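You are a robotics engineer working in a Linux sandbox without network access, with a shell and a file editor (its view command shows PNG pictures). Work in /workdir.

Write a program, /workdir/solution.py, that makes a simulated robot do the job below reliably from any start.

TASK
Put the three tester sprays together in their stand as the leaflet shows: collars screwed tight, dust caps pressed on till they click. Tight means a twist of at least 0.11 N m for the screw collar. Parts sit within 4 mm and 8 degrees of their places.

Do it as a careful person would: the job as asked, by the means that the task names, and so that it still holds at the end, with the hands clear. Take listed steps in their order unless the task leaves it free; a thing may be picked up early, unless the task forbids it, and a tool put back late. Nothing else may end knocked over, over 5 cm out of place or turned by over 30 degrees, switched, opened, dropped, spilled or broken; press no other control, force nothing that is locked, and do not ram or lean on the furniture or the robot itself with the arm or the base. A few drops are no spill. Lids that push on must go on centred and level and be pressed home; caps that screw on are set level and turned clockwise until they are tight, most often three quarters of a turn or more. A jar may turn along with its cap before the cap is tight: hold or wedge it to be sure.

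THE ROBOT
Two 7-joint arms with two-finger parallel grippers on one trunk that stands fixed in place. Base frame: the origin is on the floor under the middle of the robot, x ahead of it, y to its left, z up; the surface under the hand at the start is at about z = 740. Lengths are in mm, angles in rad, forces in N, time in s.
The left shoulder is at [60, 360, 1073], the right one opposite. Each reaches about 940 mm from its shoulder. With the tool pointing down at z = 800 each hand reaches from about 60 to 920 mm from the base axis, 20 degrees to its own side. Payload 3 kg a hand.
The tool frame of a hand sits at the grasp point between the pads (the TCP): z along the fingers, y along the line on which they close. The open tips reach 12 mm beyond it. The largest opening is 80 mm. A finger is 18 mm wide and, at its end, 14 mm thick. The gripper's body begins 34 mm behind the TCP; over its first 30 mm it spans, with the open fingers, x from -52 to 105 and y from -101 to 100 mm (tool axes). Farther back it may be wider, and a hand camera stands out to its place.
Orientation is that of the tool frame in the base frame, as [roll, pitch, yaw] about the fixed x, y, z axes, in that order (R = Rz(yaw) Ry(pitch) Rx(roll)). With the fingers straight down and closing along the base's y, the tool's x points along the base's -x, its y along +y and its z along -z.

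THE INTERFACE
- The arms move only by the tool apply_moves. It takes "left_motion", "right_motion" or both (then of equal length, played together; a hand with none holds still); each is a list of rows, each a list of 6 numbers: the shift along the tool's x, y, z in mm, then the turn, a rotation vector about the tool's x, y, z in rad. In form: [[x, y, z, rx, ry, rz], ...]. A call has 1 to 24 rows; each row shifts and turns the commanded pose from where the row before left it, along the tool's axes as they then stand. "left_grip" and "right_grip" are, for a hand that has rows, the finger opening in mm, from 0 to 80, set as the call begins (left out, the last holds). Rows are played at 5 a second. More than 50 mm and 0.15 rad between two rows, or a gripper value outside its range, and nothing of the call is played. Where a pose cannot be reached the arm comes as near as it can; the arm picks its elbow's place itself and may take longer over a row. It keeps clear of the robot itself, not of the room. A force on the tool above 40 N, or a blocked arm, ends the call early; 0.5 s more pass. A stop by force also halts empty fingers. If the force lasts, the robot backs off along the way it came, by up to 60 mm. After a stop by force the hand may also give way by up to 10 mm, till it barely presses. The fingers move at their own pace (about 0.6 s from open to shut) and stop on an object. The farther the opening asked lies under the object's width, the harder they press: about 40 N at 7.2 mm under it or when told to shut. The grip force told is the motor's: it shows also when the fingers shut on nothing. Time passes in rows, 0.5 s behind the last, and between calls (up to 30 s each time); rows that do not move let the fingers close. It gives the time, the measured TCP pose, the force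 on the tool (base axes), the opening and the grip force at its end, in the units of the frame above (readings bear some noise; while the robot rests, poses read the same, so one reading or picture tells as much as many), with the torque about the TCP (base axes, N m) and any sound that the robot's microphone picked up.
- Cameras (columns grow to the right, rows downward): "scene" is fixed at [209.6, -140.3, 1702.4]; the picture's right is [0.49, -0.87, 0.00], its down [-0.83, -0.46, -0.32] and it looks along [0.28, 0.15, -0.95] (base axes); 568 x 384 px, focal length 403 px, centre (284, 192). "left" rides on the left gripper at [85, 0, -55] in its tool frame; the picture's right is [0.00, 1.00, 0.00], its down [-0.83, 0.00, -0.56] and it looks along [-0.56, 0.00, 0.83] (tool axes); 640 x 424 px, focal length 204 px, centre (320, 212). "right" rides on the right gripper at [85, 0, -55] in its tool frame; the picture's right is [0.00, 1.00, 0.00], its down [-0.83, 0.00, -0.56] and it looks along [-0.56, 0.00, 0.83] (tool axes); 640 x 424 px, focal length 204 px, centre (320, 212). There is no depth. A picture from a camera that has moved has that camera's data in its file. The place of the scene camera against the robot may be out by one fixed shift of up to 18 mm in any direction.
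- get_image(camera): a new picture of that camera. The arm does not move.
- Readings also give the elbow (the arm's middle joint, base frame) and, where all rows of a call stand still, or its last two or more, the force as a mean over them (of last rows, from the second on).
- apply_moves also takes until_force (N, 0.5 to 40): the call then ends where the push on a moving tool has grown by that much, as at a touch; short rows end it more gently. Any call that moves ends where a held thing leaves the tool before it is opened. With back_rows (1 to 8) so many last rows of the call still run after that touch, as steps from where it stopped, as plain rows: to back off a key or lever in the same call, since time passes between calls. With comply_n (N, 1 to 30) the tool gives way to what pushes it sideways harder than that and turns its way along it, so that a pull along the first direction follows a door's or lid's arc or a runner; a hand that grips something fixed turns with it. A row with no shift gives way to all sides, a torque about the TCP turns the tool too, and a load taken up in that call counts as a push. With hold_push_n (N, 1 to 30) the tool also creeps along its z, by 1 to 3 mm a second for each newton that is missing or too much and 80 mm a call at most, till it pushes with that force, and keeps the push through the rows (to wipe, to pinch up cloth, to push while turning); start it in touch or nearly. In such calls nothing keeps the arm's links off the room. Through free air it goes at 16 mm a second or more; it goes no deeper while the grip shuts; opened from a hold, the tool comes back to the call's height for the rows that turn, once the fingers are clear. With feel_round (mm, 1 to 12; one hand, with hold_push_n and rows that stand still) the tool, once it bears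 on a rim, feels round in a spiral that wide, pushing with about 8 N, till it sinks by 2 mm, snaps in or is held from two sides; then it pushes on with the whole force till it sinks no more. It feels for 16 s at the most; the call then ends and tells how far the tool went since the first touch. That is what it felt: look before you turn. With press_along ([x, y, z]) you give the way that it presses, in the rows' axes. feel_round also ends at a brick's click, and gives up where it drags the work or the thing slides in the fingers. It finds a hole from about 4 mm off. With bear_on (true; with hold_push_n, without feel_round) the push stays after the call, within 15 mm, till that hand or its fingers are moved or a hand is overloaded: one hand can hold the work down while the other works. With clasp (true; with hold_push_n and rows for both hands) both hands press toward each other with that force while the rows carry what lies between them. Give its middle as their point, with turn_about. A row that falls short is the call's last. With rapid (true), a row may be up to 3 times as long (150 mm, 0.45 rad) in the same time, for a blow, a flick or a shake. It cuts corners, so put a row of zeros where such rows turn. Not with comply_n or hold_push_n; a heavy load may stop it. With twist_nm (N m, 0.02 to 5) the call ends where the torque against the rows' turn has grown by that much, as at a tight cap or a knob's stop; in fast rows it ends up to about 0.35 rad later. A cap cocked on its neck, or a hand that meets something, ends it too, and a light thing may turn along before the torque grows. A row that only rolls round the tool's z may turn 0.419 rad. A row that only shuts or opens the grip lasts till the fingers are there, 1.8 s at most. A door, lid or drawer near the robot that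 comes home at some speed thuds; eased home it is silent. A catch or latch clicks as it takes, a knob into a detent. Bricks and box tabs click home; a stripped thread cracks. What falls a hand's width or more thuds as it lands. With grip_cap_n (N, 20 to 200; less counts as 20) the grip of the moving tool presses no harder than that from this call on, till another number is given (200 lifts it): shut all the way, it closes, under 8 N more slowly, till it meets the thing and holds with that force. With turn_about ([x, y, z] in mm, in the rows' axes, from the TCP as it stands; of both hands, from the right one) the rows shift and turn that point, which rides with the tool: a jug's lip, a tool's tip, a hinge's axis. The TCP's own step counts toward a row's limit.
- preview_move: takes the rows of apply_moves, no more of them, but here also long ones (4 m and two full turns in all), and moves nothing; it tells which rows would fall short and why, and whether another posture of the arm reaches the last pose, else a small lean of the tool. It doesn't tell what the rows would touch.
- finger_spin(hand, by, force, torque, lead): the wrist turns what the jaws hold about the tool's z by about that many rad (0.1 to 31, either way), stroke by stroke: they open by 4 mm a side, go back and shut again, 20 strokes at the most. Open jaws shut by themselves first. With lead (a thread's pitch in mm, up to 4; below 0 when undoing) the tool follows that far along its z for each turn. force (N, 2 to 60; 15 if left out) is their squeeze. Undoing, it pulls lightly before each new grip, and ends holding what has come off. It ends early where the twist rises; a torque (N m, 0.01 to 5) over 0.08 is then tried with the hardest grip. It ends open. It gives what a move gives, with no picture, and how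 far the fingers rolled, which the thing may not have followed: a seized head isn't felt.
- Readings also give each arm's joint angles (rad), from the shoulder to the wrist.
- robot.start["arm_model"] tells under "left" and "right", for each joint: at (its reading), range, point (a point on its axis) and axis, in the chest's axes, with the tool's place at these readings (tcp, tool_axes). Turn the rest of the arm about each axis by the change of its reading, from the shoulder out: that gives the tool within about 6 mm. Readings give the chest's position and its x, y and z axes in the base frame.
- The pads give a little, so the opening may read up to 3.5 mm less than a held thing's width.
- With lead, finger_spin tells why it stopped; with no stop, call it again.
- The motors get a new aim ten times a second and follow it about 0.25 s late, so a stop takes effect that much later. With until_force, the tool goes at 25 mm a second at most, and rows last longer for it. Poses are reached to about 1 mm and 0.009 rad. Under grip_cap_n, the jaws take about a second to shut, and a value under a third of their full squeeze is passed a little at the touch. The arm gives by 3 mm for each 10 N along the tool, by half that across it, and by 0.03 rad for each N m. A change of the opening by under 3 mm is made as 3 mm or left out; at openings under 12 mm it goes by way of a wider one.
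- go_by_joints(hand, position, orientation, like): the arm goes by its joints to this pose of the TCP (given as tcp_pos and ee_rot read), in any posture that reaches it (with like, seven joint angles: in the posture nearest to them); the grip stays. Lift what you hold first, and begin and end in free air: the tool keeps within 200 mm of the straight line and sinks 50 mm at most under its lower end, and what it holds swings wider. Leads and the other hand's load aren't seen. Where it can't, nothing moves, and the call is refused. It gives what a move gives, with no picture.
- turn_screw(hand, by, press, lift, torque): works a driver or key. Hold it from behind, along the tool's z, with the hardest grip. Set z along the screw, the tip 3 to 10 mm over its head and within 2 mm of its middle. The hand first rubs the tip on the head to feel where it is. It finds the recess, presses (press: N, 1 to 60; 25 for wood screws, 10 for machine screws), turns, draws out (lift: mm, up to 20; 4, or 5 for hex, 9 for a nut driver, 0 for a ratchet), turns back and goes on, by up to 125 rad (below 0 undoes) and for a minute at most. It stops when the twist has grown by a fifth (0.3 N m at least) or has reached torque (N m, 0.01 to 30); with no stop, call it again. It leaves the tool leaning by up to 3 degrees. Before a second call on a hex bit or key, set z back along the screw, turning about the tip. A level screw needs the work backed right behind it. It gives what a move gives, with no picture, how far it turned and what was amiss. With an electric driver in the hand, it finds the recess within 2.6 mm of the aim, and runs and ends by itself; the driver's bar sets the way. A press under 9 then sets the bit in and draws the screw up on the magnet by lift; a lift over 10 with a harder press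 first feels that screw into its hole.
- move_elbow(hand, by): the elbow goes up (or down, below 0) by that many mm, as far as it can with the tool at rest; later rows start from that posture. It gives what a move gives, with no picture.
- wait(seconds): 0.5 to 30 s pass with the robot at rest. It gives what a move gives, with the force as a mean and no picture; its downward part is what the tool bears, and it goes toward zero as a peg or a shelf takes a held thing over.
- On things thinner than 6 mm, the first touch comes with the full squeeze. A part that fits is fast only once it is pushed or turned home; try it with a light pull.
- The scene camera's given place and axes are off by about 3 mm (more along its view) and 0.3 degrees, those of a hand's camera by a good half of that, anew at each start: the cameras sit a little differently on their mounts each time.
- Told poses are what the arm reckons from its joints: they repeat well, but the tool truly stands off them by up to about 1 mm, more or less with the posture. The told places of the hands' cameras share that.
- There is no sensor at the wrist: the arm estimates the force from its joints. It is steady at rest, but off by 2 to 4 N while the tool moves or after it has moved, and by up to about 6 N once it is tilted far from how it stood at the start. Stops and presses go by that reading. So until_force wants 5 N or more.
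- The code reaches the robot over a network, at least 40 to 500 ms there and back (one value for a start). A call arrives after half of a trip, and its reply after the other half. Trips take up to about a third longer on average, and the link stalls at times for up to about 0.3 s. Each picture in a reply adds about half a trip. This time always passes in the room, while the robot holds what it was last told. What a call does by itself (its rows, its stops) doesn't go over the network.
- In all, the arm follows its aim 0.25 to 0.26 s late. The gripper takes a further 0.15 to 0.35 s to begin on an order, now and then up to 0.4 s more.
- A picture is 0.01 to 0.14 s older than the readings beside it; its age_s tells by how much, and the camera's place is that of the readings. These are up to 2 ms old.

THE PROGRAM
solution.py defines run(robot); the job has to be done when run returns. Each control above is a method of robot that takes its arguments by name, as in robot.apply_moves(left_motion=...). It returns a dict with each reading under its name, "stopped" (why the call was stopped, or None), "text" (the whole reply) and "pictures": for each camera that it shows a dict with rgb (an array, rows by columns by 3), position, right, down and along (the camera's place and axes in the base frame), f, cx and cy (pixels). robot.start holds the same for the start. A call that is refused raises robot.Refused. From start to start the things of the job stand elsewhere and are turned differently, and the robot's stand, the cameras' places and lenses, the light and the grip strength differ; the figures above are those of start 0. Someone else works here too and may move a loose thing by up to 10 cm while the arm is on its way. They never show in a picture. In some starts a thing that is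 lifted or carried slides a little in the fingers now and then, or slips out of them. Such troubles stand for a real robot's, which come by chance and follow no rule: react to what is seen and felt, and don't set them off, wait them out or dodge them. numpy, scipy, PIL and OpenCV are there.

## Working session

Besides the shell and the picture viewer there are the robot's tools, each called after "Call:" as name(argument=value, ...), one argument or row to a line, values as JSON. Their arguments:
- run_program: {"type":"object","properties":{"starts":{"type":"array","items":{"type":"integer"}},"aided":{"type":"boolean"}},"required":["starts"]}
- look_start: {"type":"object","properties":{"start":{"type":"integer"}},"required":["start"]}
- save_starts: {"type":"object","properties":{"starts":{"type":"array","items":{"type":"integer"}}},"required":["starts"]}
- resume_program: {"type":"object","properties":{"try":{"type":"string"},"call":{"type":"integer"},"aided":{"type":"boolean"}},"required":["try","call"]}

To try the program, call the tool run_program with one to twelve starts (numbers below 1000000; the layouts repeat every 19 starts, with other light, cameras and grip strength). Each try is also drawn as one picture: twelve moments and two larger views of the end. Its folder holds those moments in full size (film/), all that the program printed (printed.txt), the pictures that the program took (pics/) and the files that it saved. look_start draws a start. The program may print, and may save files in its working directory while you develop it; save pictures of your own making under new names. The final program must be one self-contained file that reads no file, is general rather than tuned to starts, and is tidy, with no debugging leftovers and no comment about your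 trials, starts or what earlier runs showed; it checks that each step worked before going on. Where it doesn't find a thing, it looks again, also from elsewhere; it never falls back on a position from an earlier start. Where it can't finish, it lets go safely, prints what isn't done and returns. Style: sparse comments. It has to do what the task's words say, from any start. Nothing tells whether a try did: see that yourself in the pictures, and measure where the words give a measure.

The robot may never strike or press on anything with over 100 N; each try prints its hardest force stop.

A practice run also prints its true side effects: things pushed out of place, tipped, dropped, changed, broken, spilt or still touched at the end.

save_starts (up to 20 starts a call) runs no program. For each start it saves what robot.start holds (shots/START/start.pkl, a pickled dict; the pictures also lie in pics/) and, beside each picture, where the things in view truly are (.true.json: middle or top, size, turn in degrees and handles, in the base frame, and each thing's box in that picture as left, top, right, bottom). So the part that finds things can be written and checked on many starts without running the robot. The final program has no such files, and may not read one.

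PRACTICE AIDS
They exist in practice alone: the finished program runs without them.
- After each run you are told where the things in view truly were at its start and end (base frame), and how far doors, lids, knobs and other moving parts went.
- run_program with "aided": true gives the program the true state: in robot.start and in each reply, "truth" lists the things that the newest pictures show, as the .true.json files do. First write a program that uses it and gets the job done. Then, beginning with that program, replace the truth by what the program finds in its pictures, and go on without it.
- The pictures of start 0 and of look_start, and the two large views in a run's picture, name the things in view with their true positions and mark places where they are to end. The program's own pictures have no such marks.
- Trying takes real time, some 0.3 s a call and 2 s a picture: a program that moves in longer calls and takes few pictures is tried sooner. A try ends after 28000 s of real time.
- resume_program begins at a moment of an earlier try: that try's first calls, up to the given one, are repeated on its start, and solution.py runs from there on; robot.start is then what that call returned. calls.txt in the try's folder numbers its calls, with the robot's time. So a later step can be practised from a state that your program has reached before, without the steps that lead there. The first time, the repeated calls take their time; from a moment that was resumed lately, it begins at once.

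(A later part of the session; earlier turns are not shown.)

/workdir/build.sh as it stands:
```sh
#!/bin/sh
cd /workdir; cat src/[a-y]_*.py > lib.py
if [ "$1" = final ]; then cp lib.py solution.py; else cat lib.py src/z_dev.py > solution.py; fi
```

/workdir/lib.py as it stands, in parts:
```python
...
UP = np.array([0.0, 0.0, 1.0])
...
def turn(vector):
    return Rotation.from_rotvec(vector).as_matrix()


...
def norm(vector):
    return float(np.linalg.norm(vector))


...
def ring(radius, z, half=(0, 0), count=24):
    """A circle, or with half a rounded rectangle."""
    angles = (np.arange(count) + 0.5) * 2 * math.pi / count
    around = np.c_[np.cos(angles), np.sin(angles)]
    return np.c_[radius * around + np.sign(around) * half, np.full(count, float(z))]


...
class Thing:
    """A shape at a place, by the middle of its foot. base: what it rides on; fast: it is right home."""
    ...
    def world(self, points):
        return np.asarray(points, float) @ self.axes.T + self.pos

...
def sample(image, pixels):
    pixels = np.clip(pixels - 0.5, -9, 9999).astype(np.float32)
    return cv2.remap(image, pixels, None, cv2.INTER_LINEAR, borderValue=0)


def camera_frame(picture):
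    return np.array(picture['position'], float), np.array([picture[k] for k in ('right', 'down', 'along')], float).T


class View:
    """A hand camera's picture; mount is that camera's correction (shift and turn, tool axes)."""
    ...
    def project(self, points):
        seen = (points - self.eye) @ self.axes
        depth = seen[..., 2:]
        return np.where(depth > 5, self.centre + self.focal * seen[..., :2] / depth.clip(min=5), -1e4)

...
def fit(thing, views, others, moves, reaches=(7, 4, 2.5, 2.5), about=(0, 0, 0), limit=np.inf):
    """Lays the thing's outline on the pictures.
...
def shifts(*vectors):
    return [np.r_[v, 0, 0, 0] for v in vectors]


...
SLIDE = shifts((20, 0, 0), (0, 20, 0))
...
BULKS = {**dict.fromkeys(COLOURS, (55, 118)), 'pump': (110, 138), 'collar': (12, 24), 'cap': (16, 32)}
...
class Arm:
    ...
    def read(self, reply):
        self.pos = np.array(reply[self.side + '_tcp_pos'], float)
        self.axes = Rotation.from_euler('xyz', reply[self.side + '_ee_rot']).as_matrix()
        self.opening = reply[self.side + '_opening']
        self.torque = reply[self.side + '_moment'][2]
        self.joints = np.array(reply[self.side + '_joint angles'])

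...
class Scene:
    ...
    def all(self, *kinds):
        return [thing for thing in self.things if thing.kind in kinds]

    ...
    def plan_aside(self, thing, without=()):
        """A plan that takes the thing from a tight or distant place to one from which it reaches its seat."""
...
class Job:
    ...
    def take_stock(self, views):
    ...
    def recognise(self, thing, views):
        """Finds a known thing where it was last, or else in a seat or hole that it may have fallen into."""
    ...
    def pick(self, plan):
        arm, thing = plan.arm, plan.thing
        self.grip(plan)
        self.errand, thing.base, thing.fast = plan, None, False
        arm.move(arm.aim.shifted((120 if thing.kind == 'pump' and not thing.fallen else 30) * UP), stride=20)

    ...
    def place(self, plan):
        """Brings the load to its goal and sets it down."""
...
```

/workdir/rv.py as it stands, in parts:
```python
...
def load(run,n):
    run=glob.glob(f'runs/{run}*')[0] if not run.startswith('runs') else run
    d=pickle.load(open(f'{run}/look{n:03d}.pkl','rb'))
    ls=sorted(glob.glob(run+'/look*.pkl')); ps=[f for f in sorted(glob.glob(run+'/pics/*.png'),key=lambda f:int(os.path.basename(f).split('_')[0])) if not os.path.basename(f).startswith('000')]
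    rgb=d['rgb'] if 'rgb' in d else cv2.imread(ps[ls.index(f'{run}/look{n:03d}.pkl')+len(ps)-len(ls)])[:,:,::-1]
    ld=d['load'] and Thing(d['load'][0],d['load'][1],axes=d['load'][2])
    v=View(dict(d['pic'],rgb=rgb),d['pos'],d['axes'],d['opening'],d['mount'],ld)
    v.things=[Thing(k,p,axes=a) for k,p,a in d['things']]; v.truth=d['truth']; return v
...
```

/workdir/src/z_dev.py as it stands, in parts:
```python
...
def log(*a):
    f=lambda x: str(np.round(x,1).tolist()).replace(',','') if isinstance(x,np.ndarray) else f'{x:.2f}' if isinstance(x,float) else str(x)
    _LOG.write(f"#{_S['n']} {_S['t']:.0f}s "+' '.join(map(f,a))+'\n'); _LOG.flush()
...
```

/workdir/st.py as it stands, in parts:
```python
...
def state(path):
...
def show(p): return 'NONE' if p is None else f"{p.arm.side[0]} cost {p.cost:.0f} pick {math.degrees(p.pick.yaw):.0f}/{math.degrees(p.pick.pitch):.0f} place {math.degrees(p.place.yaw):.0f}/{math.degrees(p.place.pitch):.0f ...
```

View /workdir/v/m113.png

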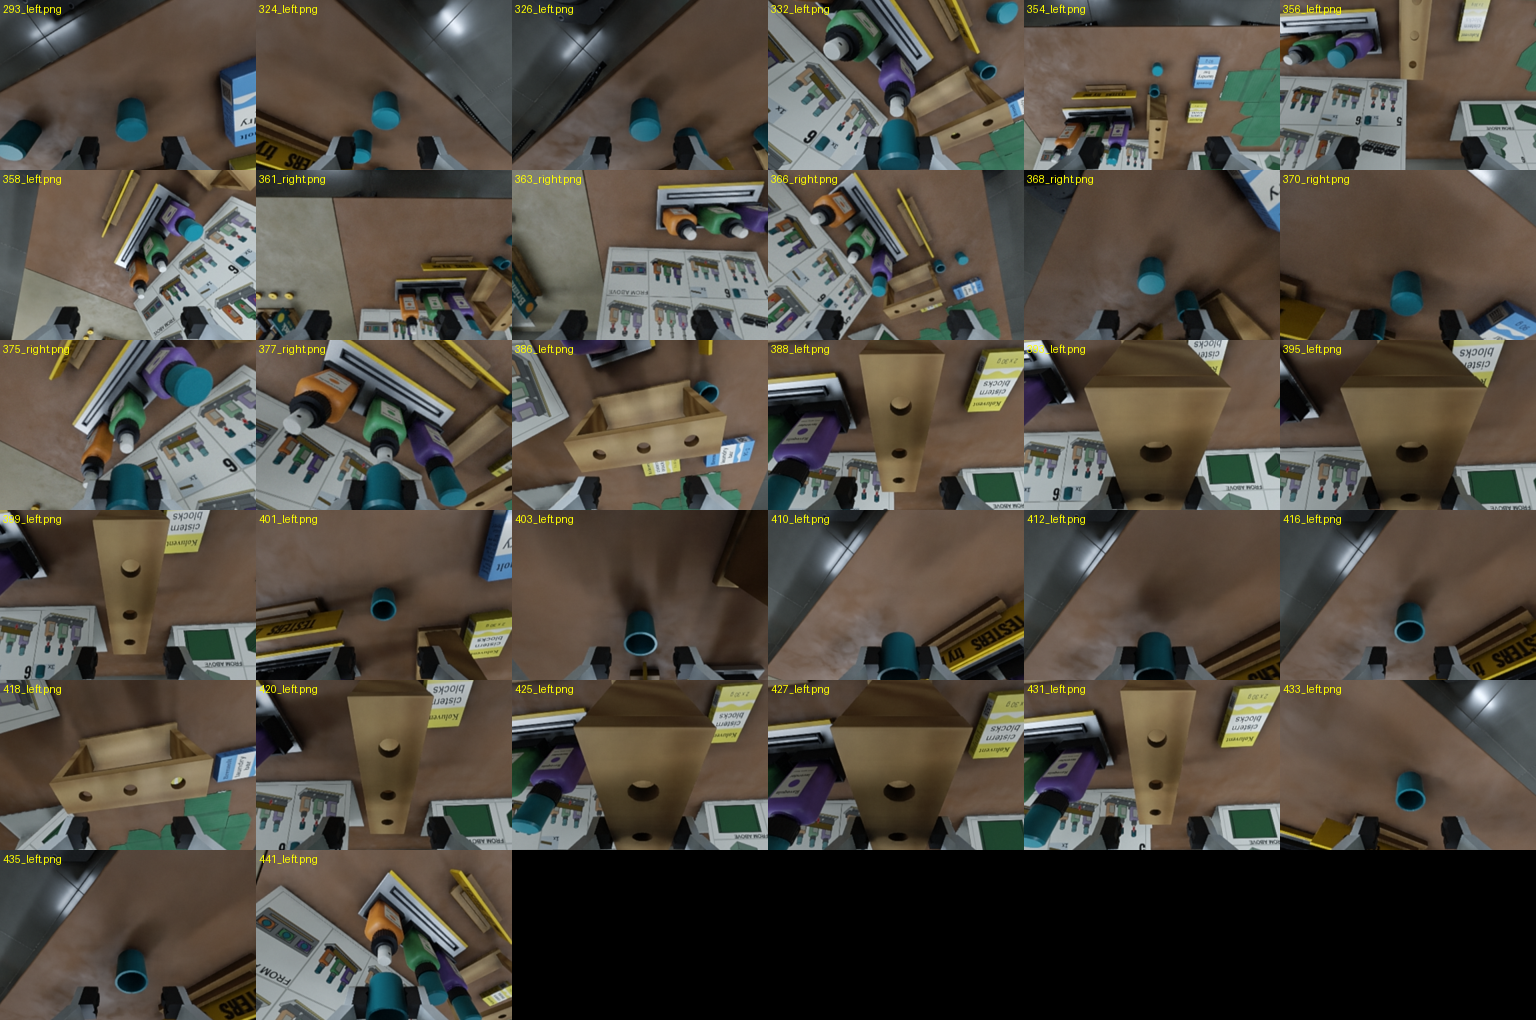

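```bash
cd /workdir && export OMP_NUM_THREADS=1 && cat > t37.py <<'E'
from lib import *
import pickle,re,glob,os,json,multiprocessing as mp
from PIL import Image
def score(thing,view):
    radius,dim=(12,0.5) if thing.kind=='collar' else (9.5,0.8)
    top=BULKS[thing.kind][1]
    disc=thing.world(np.vstack([ring(r,top,count=int(3*r)) for r in np.arange(1,radius+3)]))
    inside=np.linalg.norm((disc-thing.pos)[:,:2],axis=1)<radius
    light=sample(view.rgb.max(-1),view.project(disc)[None])[0]
    return round(float((light[inside]<dim*np.percentile(light,90)).mean()),2)
def view(run,n):
    d=pickle.load(open(f'{run}/look{n:03d}.pkl','rb')); f=f'{run}/pics/{n:03d}_{d["side"]}.png'
    if not os.path.exists(f): return None
    pic=dict(d['pic']); pic['rgb']=np.array(Image.open(f).convert('RGB'))
    return View(pic,d['pos'],d['axes'],d['opening'],d['mount'],None)
def one(run):
    out=[]; L=open(run+'/log.txt').read().split('\n'); cur=None
    for l in L:
        m=re.match(r'#(\d+) \S+ PICK (\w+) .* pitch (\S+) to',l)
        if m: cur=m; first=None
        if 'PLACE' in l: cur=None
        m=re.match(r'#(\d+) .*locate (cap|collar) ([12]) True .* at \[(\S+) (\S+) (\S+)\]',l)
        if m and cur and cur[2]==m[2]:
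            if m[3]=='1': first=int(m[1])
            elif first and abs(float(m[6])-740)<1:
                t=Thing(m[2],[float(x) for x in m.groups()[3:]]); vs=[view(run,first),view(run,int(m[1]))]
                if all(vs): out.append((m[2],[score(t,v) for v in vs],run[5:],first,int(m[1]),cur[3]))
                cur=None
    return out
if __name__=='__main__':
    runs=[r for r in sorted(glob.glob('runs/0[2-5]*_start*')) if os.path.exists(r+'/log.txt') and glob.glob(r+'/look*.pkl')]
    R=[x for r in mp.Pool(2).map(one,runs,1) for x in r]
    pickle.dump(R,open('hollow.pkl','wb'))
    for k in ('cap','collar'):
        a=sorted([x for x in R if x[0]==k],key=lambda x:-min(x[1])); print(k,len(a),np.percentile([min(x[1]) for x in a],[50,90,99]),np.percentile([max(x[1]) for x in a],[50,90,99]))
        for x in a[:7]: print('  ',*x)
    run='runs/054_start113'
    def v2(n):
        j=json.load(open(f'{run}/pics/{n}_left.json')); j['rgb']=np.array(Image.open(f'{run}/pics/{n}_left.png').convert('RGB'))
        eye,ax=camera_frame(j); T=np.array([[0,-0.83,-0.56],[1,0,0],[0,-0.56,0.83]]); axes=ax@T.T; pos=eye-axes@[85,0,-55]
        return View(j,pos,axes,50,np.zeros(6),None)
    for ns in ((319,321),(401,403),(433,435)):
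        vs=[v2(n) for n in ns]; g=Thing('cap',[*vs[1].hand.pos[:2],740]) if ns[0]>400 else Thing('cap',[503,171,740])
        m=fit(g,vs,[],SLIDE,(12,8,5,2.5,2.5)); print(ns,g.pos.round(),m,[score(g,v) for v in vs],vs[1].hand.pos.round())
E
time python3 t37.py
```

```text
cap 8 [0.18   0.632  0.7202] [0.915  0.993  0.9993]
   cap [0.73, 0.96] 024_start36 333 335 0
   cap [0.59, 0.87] 028_start7 309 311 0
   cap [0.45, 0.99] 022_start23 257 259 0
   cap [0.36, 0.98] 023_start31 313 315 0
   cap [0.0, 0.01] 020_start5 300 302 0
   cap [0.0, 1.0] 023_start35 278 280 0
   cap [0.36, 0.0] 034_start50 316 318 0
collar 17 [0.     0.158  0.3596] [0.28   0.92   0.9284]
   collar [0.39, 0.92] 024_start34 205 207 0
   collar [0.2, 0.93] 034_start50 224 226 0
   collar [0.13, 0.28] 022_start10 121 123 0
   collar [0.09, 0.92] 022_start23 211 213 0
   collar [0.07, 0.4] 039_start65 116 118 0
   collar [0.02, 0.3] 034_start48 116 118 0
   collar [0.01, 0.19] 020_start11 119 121 0
(319, 321) [513. 175. 740.] Match(points=106, share=0.6751592356687898, latest=1.0, merit=np.float64(33.44159111856729)) [1.0, 0.92] [463. 183. 838.]
(401, 403) [513. 175. 740.] Match(points=127, share=0.5934579439252337, latest=0.3225806451612903, merit=np.float64(22.282363298388372)) [1.0, 1.0] [513. 174. 793.]
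(433, 435) [420.   2. 740.] Match(points=89, share=0.38197424892703863, latest=0.33064516129032256, merit=np.float64(12.460753041933126)) [0.93, 1.0] [419.  -1. 794.]
real	0m4.894s
user	0m6.510s
sys	0m0.707s
```

```bash
cd /workdir && export OMP_NUM_THREADS=1 && cat > t38.py <<'E'
from t37 import *
T=np.array([[0,-0.83,-0.56],[1,0,0],[0,-0.56,0.83]]); T=Rotation.from_matrix(T).as_matrix()
def frame(f):
    j=json.load(open(f[:-4]+'.json')); eye,ax=camera_frame(j); axes=ax@T.T; return j,eye-axes@[85,0,-55],axes
def mk(f,op):
    j,pos,axes=frame(f); j['rgb']=np.array(Image.open(f).convert('RGB')); return View(j,pos,axes,op,np.zeros(6),None)
def one(run):
    fs=sorted([f for f in glob.glob(run+'/pics/*.png') if 'scene' not in f and os.path.exists(f[:-4]+'.json')],key=lambda f:int(f.split('/')[-1].split('_')[0])); out=[]
    for a,b in zip(fs,fs[1:]):
        _,p,ax=frame(b); _,q,bx=frame(a)
        for kind,z,op in (('cap',793,49),('collar',785,53)):
            if abs(p[2]-z)<2 and norm((p-q)[:2])<8 and q[2]>p[2]+5 and a[-9:]==b[-9:] and abs(ax[:,1]@bx[:,1])<0.7:
                vs=[mk(a,op),mk(b,op)]; g=Thing(kind,[*p[:2],740]); m=fit(g,vs,[],SLIDE+shifts(2*UP))
                if m.share>0.4 and m.points>40:
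                    g.pos[2]=740; out.append((kind,[score(g,v) for v in vs],a[5:],round(m.share,2),round(ax[2,2],2)))
    return out
if __name__=='__main__':
    runs=sorted(glob.glob('runs/03[4-9]_start*')+glob.glob('runs/04[2-7]_start*')+glob.glob('runs/05[0-4]_start*'))
    R=[x for r in mp.Pool(2).map(one,runs,1) for x in r]
    for k in ('cap','collar'):
        a=sorted([x for x in R if x[0]==k],key=lambda x:-min(x[1])); print(k,len(a),np.percentile([min(x[1]) for x in a],[50,90,99]),np.percentile([max(x[1]) for x in a],[50,90,99]))
        for x in a[:10]: print('  ',*x)
E
time python3 t38.py
```

```text
cap 246 [0.     0.02   0.2865] [0.01  0.25  0.725]
   cap [1.0, 1.0] 054_start113/pics/401_left.png 0.61 -1.0
   cap [0.89, 1.0] 054_start113/pics/433_left.png 0.6 -1.0
   cap [0.3, 0.56] 047_start95/pics/330_left.png 0.73 -1.0
   cap [0.27, 0.27] 035_start57/pics/333_left.png 0.73 -1.0
   cap [0.22, 0.21] 042_start76/pics/384_left.png 0.91 -1.0
   cap [0.13, 0.32] 045_start89/pics/470_right.png 0.99 -1.0
   cap [0.16, 0.1] 054_start107/pics/461_right.png 0.69 -1.0
   cap [0.08, 0.26] 034_start48/pics/324_right.png 0.65 -1.0
   cap [0.86, 0.08] 054_start105/pics/022_right.png 0.74 -1.0
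   cap [0.13, 0.07] 035_start59/pics/373_right.png 0.99 -1.0
collar 234 [0.59   0.73   0.8067] [0.78   0.927  0.9867]
   collar [0.84, 0.9] 054_start109/pics/235_left.png 0.95 -1.0
   collar [0.83, 0.89] 047_start95/pics/194_left.png 0.64 -1.0
   collar [0.81, 0.81] 047_start102/pics/173_left.png 0.68 -1.0
   collar [0.8, 0.88] 039_start60/pics/141_left.png 0.79 -1.0
   collar [0.85, 0.8] 045_start90/pics/284_left.png 0.81 -1.0
   collar [0.79, 0.85] 045_start93/pics/275_left.png 0.61 -1.0
   collar [0.78, 0.78] 034_start42/pics/148_left.png 0.98 -1.0
   collar [0.78, 0.79] 045_start93/pics/226_left.png 0.61 -1.0
   collar [0.77, 0.87] 045_start86/pics/161_left.png 0.97 -1.0
   collar [0.83, 0.77] 054_start109/pics/181_left.png 0.94 -1.0
real	0m35.551s
user	0m58.147s
sys	0m1.807s
```

```bash
cd /workdir && grep -h -E "FALLEN (collar|cap) (8|2|1[0-9]) " runs/*/log.txt | grep TRUE | sed -E 's/.*FALLEN (\w+) ([0-9]+) .*\] tilt ([0-9]+) TRUE.* tilt (\S+)/\1 \3 \4/' | awk '{a=($2<20?"up":$2>160?"down":"side"); b=($3<20?"up":$3>160?"down":"side"); print $1,"seen",a,"true",b}' | sort | uniq -c; grep -E "FALLEN collar" runs/*/log.txt | grep -E "tilt (0|180) TRUE|tilt (0|1|179|180)$" | cut -c6-140 | head -20
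```

```text
      1 cap seen down true down
      5 cap seen side true side
      4 cap seen up true up
      2 collar seen side true side
      5 collar seen up true up
028_start1/log.txt:#281 516s   FALLEN collar 6 [651.5 -179.9 740.0] tilt 0 TRUE[0.5 1.9 0.0] dyaw 34.8 tilt 0
028_start1/log.txt:#286 538s   FALLEN collar 8 [651.0 -179.1 740.0] tilt 0 TRUE[1.0 1.1 0.0] dyaw 28.5 tilt 0
028_start11/log.txt:#210 442s   FALLEN collar 6 [595.4 152.0 740.0] tilt 0 TRUE[-0.4 1.0 0.0] dyaw -12.1 tilt 0
028_start11/log.txt:#215 462s   FALLEN collar 8 [595.4 152.5 740.0] tilt 0 TRUE[-0.4 0.5 0.0] dyaw -10.9 tilt 0
028_start15/log.txt:#182 365s   FALLEN collar 6 [461.6 216.3 740.0] tilt 0 TRUE[-0.6 -0.3 0.0] dyaw 5.9 tilt 0
028_start15/log.txt:#187 388s   FALLEN collar 8 [461.1 216.5 740.0] tilt 0 TRUE[-0.1 -0.5 0.0] dyaw 1.0 tilt 0
028_start3/log.txt:#166 327s   FALLEN collar 2 [500.6 65.3 740.0] tilt 0 TRUE[0.4 -0.3 0.0] dyaw 35.2 tilt 0
028_start7/log.txt:#169 356s   FALLEN collar 6 [480.8 209.2 740.0] tilt 0 TRUE[0.2 -1.2 0.0] dyaw 6.1 tilt 0
028_start7/log.txt:#174 379s   FALLEN collar 8 [480.2 208.2 740.0] tilt 0 TRUE[0.8 -0.2 0.0] dyaw -16.8 tilt 0
```

```bash
cd /workdir && export OMP_NUM_THREADS=1 && cat st.py | cut -c1-200; grep -n "PICK cap" runs/035_start56/log.txt | cut -c1-110; cat > t39.py <<'E'
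from st import *
import re,json,sys
from t38 import mk
n=[int(x) for x in re.findall(r'#(\d+) \S+ PICK cap.* seat',open('runs/035_start56/log.txt').read())][1]
d=json.load(open(f'runs/035_start56/state{n:03d}s.json'))
loose=[e for e in d['things'] if e[0]=='cap' and e[3] is None]
for e,(p,ax) in zip(loose,[([513,175,772],turn([math.pi,0,0])),([461,100,740],np.eye(3))]): e[1],e[2]=p,ax.tolist()
json.dump(d,open('state113.json','w'))
j=state('state113.json'); j.doubted,j.silent,j.astray=set(),set(),{}; j.blocked=None; sc=j.scene
for t in sc.things: print(t.kind,t.pos.round().astype(int).tolist(),end='; ')
cap=sc.loose('cap')[0]; show=lambda p: p and (round(p.cost),p.arm.side,p.thing.kind,round(p.pick.pitch,2),round(p.place.pitch,2),p.goal.pos.round())
print('\naside',show(sc.plan_aside(cap)),'holder gone',show(sc.plan_aside(cap,[sc.one('pump holder')])))
views=[mk(f'runs/054_start113/pics/{k}.png',80) for k in ('354_left','356_left','358_left','361_right','363_right','366_right')]
print([j.recognise(t,views) for t in sc.loose('cap')])
print(j.take_stock(views),[(t.pos.round(),bool(t.fallen),t in j.astray) for t in sc.loose('cap')])
E
./build.sh; python3 t39.py
```

```text
# load a saved state offline
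from lib import *
import lib,json,time,sys
def state(path):
    d=json.load(open(path)); j=Job.__new__(Job); arms=[]
    for side,e in zip(('right','left'),d['arms']):
        a=Arm.__new__(Arm); a.side,a.sign=side,1 if side=='left' else -1
        a.shoulder,a.roll_range,a.mount,a.parked,a.clicks,a.grasp=np.array(e['shoulder']),e['rr'],np.array(e['mount']),e['parked'],0,None
        a.misses=[]; a.aim=Pose(*e['aim']); a.pos,a.axes,a.opening=a.aim.pos,a.aim.axes,40; arms.append(a)
    j.arms=arms; j.scene=Scene(arms); T=j.scene.things
    def mk(e):
        t=Thing(e[0],e[1],axes=np.array(e[2])); t.index,t.fast=e[4],e[5]; t.solids=t.solids[:e[6]]; return t
    T+=[mk(e) for e in d['things']]
    for t,e in zip(T,d['things']): t.base=None if e[3] is None else T[e[3]]
    j.scene.clutter=np.array(d['clutter'],float).reshape(-1,3); j.scene.homes={k:mk(e) for k,e in d['homes'].items()}
    return j
def show(p): return 'NONE' if p is None else f"{p.arm.side[0]} cost {p.cost:.0f} pick {math.degrees(p.pick.yaw):.0f}/{math.degrees(p.pick.pitch):.0f} place {math.degrees(p.place.yaw):.0f}/{math.degree
215:#261 544s PICK cap left cost 0 at [420. 204. 740.] yaw -25 pitch 0 to [637.  66. 874.] seat real 1175
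231:#277 576s PICK cap left cost 0 at [396.  86. 740.] yaw -40 pitch 0 to [640. -12. 874.] seat real 1228
251:#298 613s PICK cap left cost 0 at [461.  99. 740.] yaw -15 pitch 0 to [644. -90. 874.] seat real 1290
purple [637, 65, 750]; green [640, -12, 750]; orange [644, -90, 750]; pump holder [611, 180, 740]; pump [638, 66, 760]; pump [639, -12, 760]; pump [644, -90, 760]; stand [628, -12, 740]; sign [520, 32, 750]; sign holder [520, 32, 740]; leaflet [820, 545, 740]; leaflet [740, -35, 740]; cap [637, 67, 874]; cap [513, 175, 772]; cap [461, 100, 740]; collar [644, -91, 857]; collar [639, -11, 857]; collar [637, 67, 857]; 
aside None holder gone (50, 'left', 'cap', 0.35, np.float64(-0.87), array([420.,   0., 740.]))
[True, False]
[] [(array([512., 175., 772.]), True, False), (array([448., 183., 740.]), False, False)]
```

```bash
cd /workdir && diff -r src bak/src054 && echo same; ./build.sh final; cmp solution.py bak/solution054.py && echo identical; wc -l solution.py src/*
```

```text
same
identical
  1991 solution.py
   175 src/a_geometry.py
   235 src/b_vision.py
   201 src/c_search.py
   237 src/d_arm.py
   454 src/e_plan.py
   689 src/f_job.py
   128 src/z_dev.py
  4110 total
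```

```bash
cd /workdir && cat src/f_job.py | head -420
```

```text
# ---------------------------------------------------------------- the job

HIGH = TABLE + 305
PITCH = 3.0 / (2 * math.pi)
THREAD, WIND = 12.8, 0.25
REPEATS = 5
WANTED = {**dict.fromkeys(COLOURS, 1), 'pump holder': 1, 'stand': 1, 'sign': 1, 'leaflet': 2, 'cap': 3, 'collar': 3,
          'pump': 3}
# Two rounds of places to look from, for the left hand: x, y, yaw.
LOOKOUTS = (((400, 170, 0), (660, 170, 0), (560, 0, -1.05)), ((640, 300, -0.9), (720, 60, 0), (480, 20, 0.7)))
SUPPORTS = {'pump': COLOURS, 'collar': COLOURS, 'cap': ('collar',)}


class Job:
    def __init__(self, robot):
        self.arms = [Arm(robot, 'right'), Arm(robot, 'left')]
        self.scene = Scene(self.arms)
        self.errand, self.blocked, self.retries, self.reseats = None, None, 0, 0
        self.doubted, self.silent = set(), set()
        # Things that may have fallen, each with the pictures that show it since.
        self.astray = {}

    # -- getting about

    def held(self):
        return [t for arm in self.arms if arm.grasp for t in (arm.grasp.thing, *self.scene.riders(arm.grasp.thing))]

    def standing(self, but=None):
        held = self.held()
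        return [thing for thing in self.scene.things if thing not in held and thing is not but]

    def route(self, arm, goal, grip=None):
        """Goes up, across at the lowest height that is clear, and down."""
        cloud = self.scene.cloud(self.held())
        cloud = cloud[cloud[:, 2] > TABLE + 30]
        start, opening = arm.aim, max(arm.opening, grip or 0)
        if len(start.at_height(0).steps_to(goal.at_height(0), 14, 0.1)) < 2:
            return arm.move(goal, stride=25, rest=2, grip=grip)

        def clear(pose):
            load = arm.grasp and arm.grasp.load_at(pose.pos, pose.axes)
            return gaps(arm, pose, opening, cloud).min() > 14 and \
                (not load or load.pos[2] > TABLE + 45 and load_gap(load.copy(load.pos - 10 * UP), cloud) > 9)

        lowest = max(min(start.pos[2], goal.pos[2]), TABLE + 90) if self.scene.things else HIGH
        for height in np.arange(lowest, max(lowest, HIGH + 30) + 1, 12):
            over = arm.crossing(*(arm.drawn_in(pose.at_height(height)) if height > pose.pos[2] else pose
                                  for pose in (start, goal)))
            if all(clear(pose) for pose in trace(over, 20, 0.2)):
                break
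        if grip and gaps(arm, start, opening, cloud).min() < 8:
            arm.move(over[0])
        arm.move(*over, goal, rest=2, grip=grip)

    def park(self, arm):
        if not arm.parked:
            self.route(arm, Pose((330, arm.sign * 580, 1080), arm.sign * 0.5))
            arm.parked = True

    def travel(self, arm, goal, grip=None):
        for other in self.arms:
            if other is not arm:
                self.park(other)
        arm.parked = False
        self.route(arm, goal, grip)

    def look_from(self, arm, pose, grip=None):
        self.travel(arm, pose, grip)
        return arm.look()

    def hover(self, arm, pose):
        """The pose raised by up to 45 mm, as far as the arm reaches."""
        raised = [pose.shifted(more * UP) for more in (45, 30, 15)]
        return next((high for high in raised if arm.reaches(high, 15)), raised[-1])

    def vantage(self, arm, pose):
        """A pose over the given one that is headed across it, as one heading leaves distances along it unsure."""
        cloud = self.scene.cloud(self.held())
        side = (1 if pose.yaw < arm.bearing(pose.pos) + 0.4 else -1) * (-1) ** self.retries
        swings = side * np.array([1.4, -1.4, 0.9, -0.9])
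        for swing, more in itertools.product(swings, range(15 + 10 * self.retries, 140, 30)):
            turned = Pose(pose.pos + more * UP, pose.yaw + swing, pose.pitch * bool(arm.grasp))
            if arm.reaches(turned, 15) and gaps(arm, turned, 80, cloud).min() > 14 and arm.swings(turned, pose):
                return turned
        return self.hover(arm, pose)

    # -- looking

    def look_around(self, lookouts):
        views = []
        for arm in sorted(self.arms, key=lambda arm: arm.parked):
            taken = [self.look_from(arm, Pose((x, arm.sign * y, HIGH), arm.sign * yaw), None if arm.grasp else 80)
                     for x, y, yaw in lookouts]
            if not arm.mount.any() and not arm.grasp:
                mount = calibrate(taken)
                arm.mount = arm.mount if mount is None else mount
                for view in taken:
                    view.remount(arm.mount)
            views += taken
        return views

    def survey(self):
        """Finds everything; looks again from other places for what doesn't show."""
        views = []
        for lookouts in LOOKOUTS:
            views += self.look_around(lookouts)
            missing = self.take_stock(views)
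            if not missing:
                break
        self.scene.clutter = find_clutter(views, self.standing())
        # A thing that merely doesn't show now is looked for again when its turn comes.
        for kind in missing:
            things = self.scene.all(kind)
            if len(things) < WANTED[kind] or any(self.astray.get(thing) == [] for thing in things):
                raise Trouble(f'a {kind} was not found')

    def take_stock(self, views):
        missing = []
        for kind, count in WANTED.items():
            lost = [thing for thing in self.standing() if thing.kind == kind and kind != 'leaflet'
                    and not thing.seated and not self.recognise(thing, views)]
            known = [thing for thing in self.standing() if thing not in lost and thing.base not in lost]
            new = count - len(self.scene.all(kind))
            if new and kind in PATTERNS:
                found = search(kind, new, views, known, ((650, 1100), (-300, 800)) if kind == 'leaflet' else BENCH)
                missing += [kind] * (new - len(found)) * (kind != 'leaflet')
                for thing in found:
                    self.add(thing)
                known += found
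            for thing in lost:
                if self.find_again(thing, views, known):
                    known.append(thing)
                else:
                    missing.append(kind)
        return missing

    def recognise(self, thing, views):
        """Finds a known thing where it was last, or else in a seat or hole that it may have fallen into."""
        scene = self.scene
        if thing.kind == 'pump' and thing.base:
            return True
        places = [thing] * (thing not in self.astray) + scene.open_seats(thing.kind)
        for place in places + scene.open_holes() * (thing.kind == 'pump'):
            seen = self.locate(thing, views, moves_of(place) + shifts(0.3 * UP), place)
            if seen:
                self.shift(thing, seen)
                thing.base = thing.base if place.seated else place.base
                scene.settle(thing)
                self.astray.pop(thing, None)
                return True
        return False

    def find_again(self, thing, views, known):
        """Searches the whole table for a thing that has been moved or has fallen."""
        if thing.kind not in BULKS:
            self.astray.pop(thing, None)
        found = thing.kind in PATTERNS and thing not in self.astray and search(thing.kind, 1, views, known)
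        seen = found[0] if found else thing.kind in BULKS and search_fallen(thing.kind, views, known)
        if seen:
            self.shift(thing, seen)
            self.doubted.discard(thing)
            if not found:
                self.astray[thing] = views
        return bool(seen)

    def examine(self, thing):
        """Sees from close by, and from two sides, how a thing has come to rest."""
        views = self.astray.pop(thing)
        middle, cloud = thing.world(BULKS[thing.kind][0] * UP), self.scene.cloud()
        arm = self.arms[int(middle[1] > 0)]
        for rise, back in itertools.product(range(80, 220, 15), (0, 50, 100, 150)):
            yaw = arm.bearing(middle) / 2
            over = Pose(middle + spin(yaw) @ [-back, 0, rise], yaw, back / 300)
            if arm.reaches(over, 15) and gaps(arm, over, 80, cloud).min() > 14:
                views = views + [self.look_from(arm, pose, 80) for pose in (self.vantage(arm, over), over)]
                seen = search_fallen(thing.kind, views, self.standing(but=thing), thing)
                if not seen:
                    raise Trouble(f'the {thing.kind} does not show from close by')
                self.shift(thing, seen)
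                return self.scene.settle(thing)

    def add(self, thing):
        scene = self.scene
        scene.things.append(thing)
        if thing.kind == 'pump holder':
            thing.axes = spin(wrap(thing.yaw + math.pi / 2, math.pi) - math.pi / 2)
            scene.things += scene.open_holes()
        if thing.kind == 'sign':
            thing.base = Thing('sign holder', thing.pos - 10 * UP, thing.yaw)
            scene.things.append(thing.base)
            scene.homes['sign holder'] = thing.base.copy()

    def shift(self, thing, to):
        """Notes that the thing, with all that rides on it, stands elsewhere."""
        if thing.kind in ('pump holder', 'sign'):
            to = to.copy(yaw=thing.yaw + wrap(to.yaw - thing.yaw, math.pi))
        if thing.kind == 'sign' and thing.base and not thing.seated:
            self.scene.relocate(thing.base, to.copy(to.pos - 10 * UP))
        self.scene.relocate(thing, to)

    def locate(self, thing, views, moves, place=None, latest=0.0):
        """The thing as the pictures show it near its known place, or near the one given; else None."""
        place = place or thing
        trial = place.copy()
        match = fit(trial, views, self.standing(but=thing), moves, limit=4)
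        least = 0.28 if thing.kind == 'stand' else 0.4
        if match.points < 20 or match.share < least or match.latest < latest or norm(trial.pos - place.pos) > 14:
            return None
        return trial if place.fallen else trial.copy([*trial.pos[:2], place.pos[2]], trial.yaw)

    def sight(self, thing, views, surely=False):
        """Refines where the thing stands. surely: it can't have gone, even if it doesn't show."""
        across = abs(views[0].hand.axes[:, 1] @ views[-1].hand.axes[:, 1]) < 0.7
        moves = moves_of(thing) + shifts((2 if across else 0.3) * UP)
        if not across and views[-1].hand.axes[2, 2] > -0.5:
            moves = sideways(views[-1])
        seen = self.locate(thing, views, moves, latest=0.3)
        if seen:
            self.shift(thing, seen)
        elif not surely:
            raise Trouble(f'the {thing.kind} is not where it was')

    def review(self, view):
        """Checks that the loose things near the hand still stand where they were seen."""
        things = self.standing()
        for thing in things:
            if not thing.base and thing not in self.doubted and norm(thing.pos - view.hand.pos) < 330:
                shown, share = view.presence(thing, things)
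                if shown > 40 and share < 0.15:
                    self.doubted.add(thing)
                    raise Trouble(f'the {thing.kind} seems to have moved')

    def check_stand(self):
        """Looks whether the caps and the sign still stand in their places, and whether the sign stands level."""
        arm, stand, sign = min(self.arms, key=lambda arm: arm.parked), self.scene.one('stand'), self.scene.one('sign')
        front = stand.pos + [-70, 0, 230]
        view = self.look_from(arm, Pose(front, arm.bearing(front) / 2), 80)
        self.sight(stand, [view], surely=True)
        for thing in self.scene.all('cap', 'sign'):
            shown, _ = view.presence(thing, self.standing())
            if shown > 40 and thing not in self.doubted and not self.locate(thing, [view], SLIDE):
                self.doubted.add(thing)
                thing.base = None
                raise Trouble(f'the {thing.kind} seems to have left its place')
        seen, moves = sign.copy(yaw=stand.yaw), SLIDE + shifts(2 * UP) + turns(0.002 * UP, 0.03 * sign.axes[:, 1])
        match = fit(seen, [view], self.standing(but=sign), moves, limit=4)
        sign.fast = match.points < 60 or abs(seen.axes[2, 0]) < 0.018

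    def check_grasp(self, arm, view):
        """Sees how the load sits in the fingers, in which it may have slid."""
        grasp, held, (x, y, _) = arm.grasp, view.load, view.hand.axes.T
        if not arm.holds():
            raise Trouble(f'the {held.kind} has left the hand')
        if held.kind == 'sign' or grasp.thing.fallen:
            return
        moves, trials = shifts(1.5 * UP), []
        if held.kind not in ('pump', *COLOURS):
            moves += shifts(0.5 * x) + turns((0.015 if PARTS[held.kind].symmetry else 0.003) * y)
        for slide in range(0, 21, 5):
            view.carry(held.copy(held.pos - slide * UP))
            match = fit(view.load, [view], [], moves, about=view.load.local(view.hand.pos))
            trials.append((match.merit * (1 if slide else 2.5), match, view.load))
        _, match, load = max(trials, key=lambda trial: trial[0])
        unsure = 8 if held.kind == 'pump' else 3.5 if PARTS[held.kind].symmetry else 0
        if match.points > 30 and match.share > 0.4 and norm(load.pos - held.pos) > unsure:
            arm.grasp = Grasp(grasp.thing, view.hand.pos, view.hand.axes, load)
            if abs(arm.grasp.pitch - grasp.pitch) < 0.06:
                arm.grasp.pitch = grasp.pitch
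        view.carry(arm.grasp.load_at(view.hand.pos, view.hand.axes))

    # -- handling

    def grip(self, plan):
        arm, thing, part = plan.arm, plan.thing, PARTS[plan.thing.kind]
        line, hold = plan.pick.axes[:, 1] @ thing.axes, thing.local(plan.pick.pos)
        width = girth(thing, plan.pick.pos, plan.pick.axes)
        clearance = 55 if thing.fallen else part.height - part.grasp + 21

        def pose(rise):
            yaw = plan.pick.yaw + wrap(heading(thing.axes @ line) - plan.pick.yaw)
            return Pose([*thing.world(hold)[:2], plan.pick.pos[2] + rise], yaw, plan.pick.pitch)

        arm.misses += [plan.pick] if thing.fallen else []
        views = [self.look_from(arm, self.vantage(arm, pose(clearance)), open_width(thing, width))]
        self.sight(thing, views)
        self.review(views[0])
        views.append(self.look_from(arm, pose(clearance)))
        self.sight(thing, views, surely=thing.fallen)
        arm.trim(pose(clearance), within=1.3)
        if width == FLANGE_WIDTH:
            arm.lower(clearance + 9, 6, gentle=18)
            early = arm.pos[2] > pose(4).pos[2]
        else:
            early = arm.lower(arm.pos[2] - pose(0).pos[2], 8)
        if early:
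            raise Trouble(f'the hand was held up on its way down to the {thing.kind}')
        arm.set_grip(0)
        if not fills(arm.opening, width):
            self.astray[thing] = []
            raise Trouble(f'the fingers missed the {thing.kind}')
        arm.grasp, arm.misses = Grasp(thing, arm.pos, arm.axes), []
        if arm.grasp.endwise is None:
            arm.grasp.foot[1] = 0
        if part.symmetry == math.pi:
            arm.grasp.twist = wrap(round(arm.grasp.twist / (math.pi / 2)) * math.pi / 2)

    def pick(self, plan):
        arm, thing = plan.arm, plan.thing
        self.grip(plan)
        self.errand, thing.base, thing.fast = plan, None, False
        arm.move(arm.aim.shifted((120 if thing.kind == 'pump' and not thing.fallen else 30) * UP), stride=20)

    def sight_goal(self, goal, views):
        """Where the load's foot is to go, by what it is to stand on."""
        if not goal.seated:
            return goal
        stand = self.scene.one('stand')
        # To a hand that holds its load from the side, too little of the stand may show to go by.
        if views[-1].presence(stand, self.standing())[0] > 300:
            self.sight(stand, views)
        goal = self.scene.seat(goal.kind, goal.index)
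        for under in self.scene.stack(goal.pos):
            if under.kind in SUPPORTS.get(goal.kind, ()):
                if len(views) > 1:
                    self.sight(under, views, surely=True)
                goal.pos[:2] = under.pos[:2]
        return goal

    def place(self, plan):
        """Brings the load to its goal and sets it down."""
        arm, thing, goal, part = plan.arm, plan.thing, plan.goal, PARTS[plan.thing.kind]
        if thing.fallen and not goal.seated:
            return self.set_down(arm, plan.place)
        goal = self.scene.seat(thing.kind, goal.index) if goal.seated else goal
        yaw = self.scene.plan_place(arm, goal)
        if yaw is None:
            raise Trouble(f'there is no room to set the {thing.kind} down')
        twist, stroke = yaw - goal.yaw, part.stroke if goal.seated else 20
        lead = goal.axes @ [0, -25, 0] * (thing.kind == 'sign')

        def pose(offset):
            return arm.grasp.pose_for(goal.pos + offset, yaw + wrap(goal.yaw + twist - yaw))

        snug = goal.seated and thing.kind in SUPPORTS
        views = [self.look_from(arm, (self.vantage if snug else self.hover)(arm, pose(lead + stroke * UP)))]
        self.check_grasp(arm, views[0])
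        goal = self.sight_goal(goal, views)
        self.review(views[0])
        views.append(self.look_from(arm, pose(lead + stroke * UP)))
        self.check_grasp(arm, views[1])
        goal = self.sight_goal(goal, views)
        clicks = arm.clicks
        if snug and thing.kind == 'collar':
            pump = next(under for under in self.scene.stack(goal.pos) if under.kind == 'pump')
            head = self.locate(pump, views, SLIDE + shifts(2 * UP)) or goal
            stroke = self.sink(arm, pose([*(head.pos - goal.pos)[:2], 0]), stroke, until=12)
        if goal.seated:
            self.sink(arm, pose(0), stroke)
        elif not arm.lower(stroke + 12, 6, gentle=24):
            raise Trouble(f'the {thing.kind} did not reach the table')
        if thing.kind == 'sign':
            self.draw_back(arm)
        self.scene.relocate(thing, goal.copy())
        if snug and thing.kind == 'collar':
            self.screw(arm)
        else:
            self.let_go(arm)
            thing.fast = arm.clicks > clicks
        if not thing.fast:
            view = arm.look()
            if not self.locate(thing, [view], sideways(view)):
                self.astray[thing] = []
                raise Trouble(f'the {thing.kind} is not where it was set down')
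        self.scene.settle(thing)

    def sink(self, arm, seated, rise, until=None):
        """Lowers the load home, or until it is that far over it.

        Where it stops on a rim, lifts it and tries the likeliest other spot."""
        kind = arm.grasp.thing.kind
        foot, part = arm.grasp.foot, PARTS[kind]
        offsets = np.c_[spots(*[np.linspace(-5, 5, 41) * part.slack] * 2), np.zeros(41 ** 2)]
        spread = (np.linalg.norm(offsets, axis=1) / part.slack) ** 2
        fresh = np.exp(-spread / 2) + 0.04 * np.exp(-spread / 12)
        belief, rim, drift = fresh, None, np.zeros(3)
        for _ in range(4 if kind in COLOURS else 40):
            best = offsets[cv2.GaussianBlur(belief.reshape(41, 41), (0, 0), 2.5).argmax()]
            arm.trim(seated.shifted(best - drift + rise * UP), foot, within=max(0.35, part.slack / 3))
            touched = arm.lower(rise - until, 6, gentle=12) if until else arm.lower(rise + 10, 6, gentle=19)
            at = arm.pos + arm.axes @ foot - seated.pos - seated.axes @ foot
            if not touched if until else touched and at[2] < part.play:
                return at[2]
            if not touched:
                break
            if rim is None or abs(at[2] - rim) > 3:
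                belief, rim = fresh, at[2]
            belief = belief * (1 - 0.9 * np.exp(-(np.linalg.norm((offsets - at)[:, :2], axis=1) / part.slack) ** 4))
            drift = (drift + 0.5 * (at - best) * [1, 1, 0]).clip(-1.5, 1.5)
            rise = at[2] + 3 if at[2] < 60 else part.stroke
            arm.move(arm.aim.shifted((rise - at[2] + 0.5) * UP))
        if kind in COLOURS:
            # The rim has swung it in the fingers by now.
            self.set_down(arm, self.scene.bare_pose(arm))
        raise Trouble(f'the {kind} did not reach its place')

    def draw_back(self, arm):
        """Draws the sign against its slot's near end: the far end may lie on the lip without being felt."""
        arm.follow(arm.aim.steps_to(arm.aim.shifted(spin(arm.aim.yaw) @ [2.5, 0, 1]), 0.7, 1), until_force=5)
        arm.lower(8, 6, gentle=8)

    def set_down(self, arm, pose):
        """Lowers the load onto the table at about that pose, to be looked at afresh."""
        thing = arm.grasp.thing
        if norm((pose.pos - arm.aim.pos)[:2]) > 3:
            self.travel(arm, pose.shifted(30 * UP))
        arm.lower(arm.pos[2] - pose.pos[2] + 30, 6, gentle=45)
        self.scene.relocate(thing, arm.grasp.load_at(arm.pos, arm.axes))
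        self.astray[thing] = []
```

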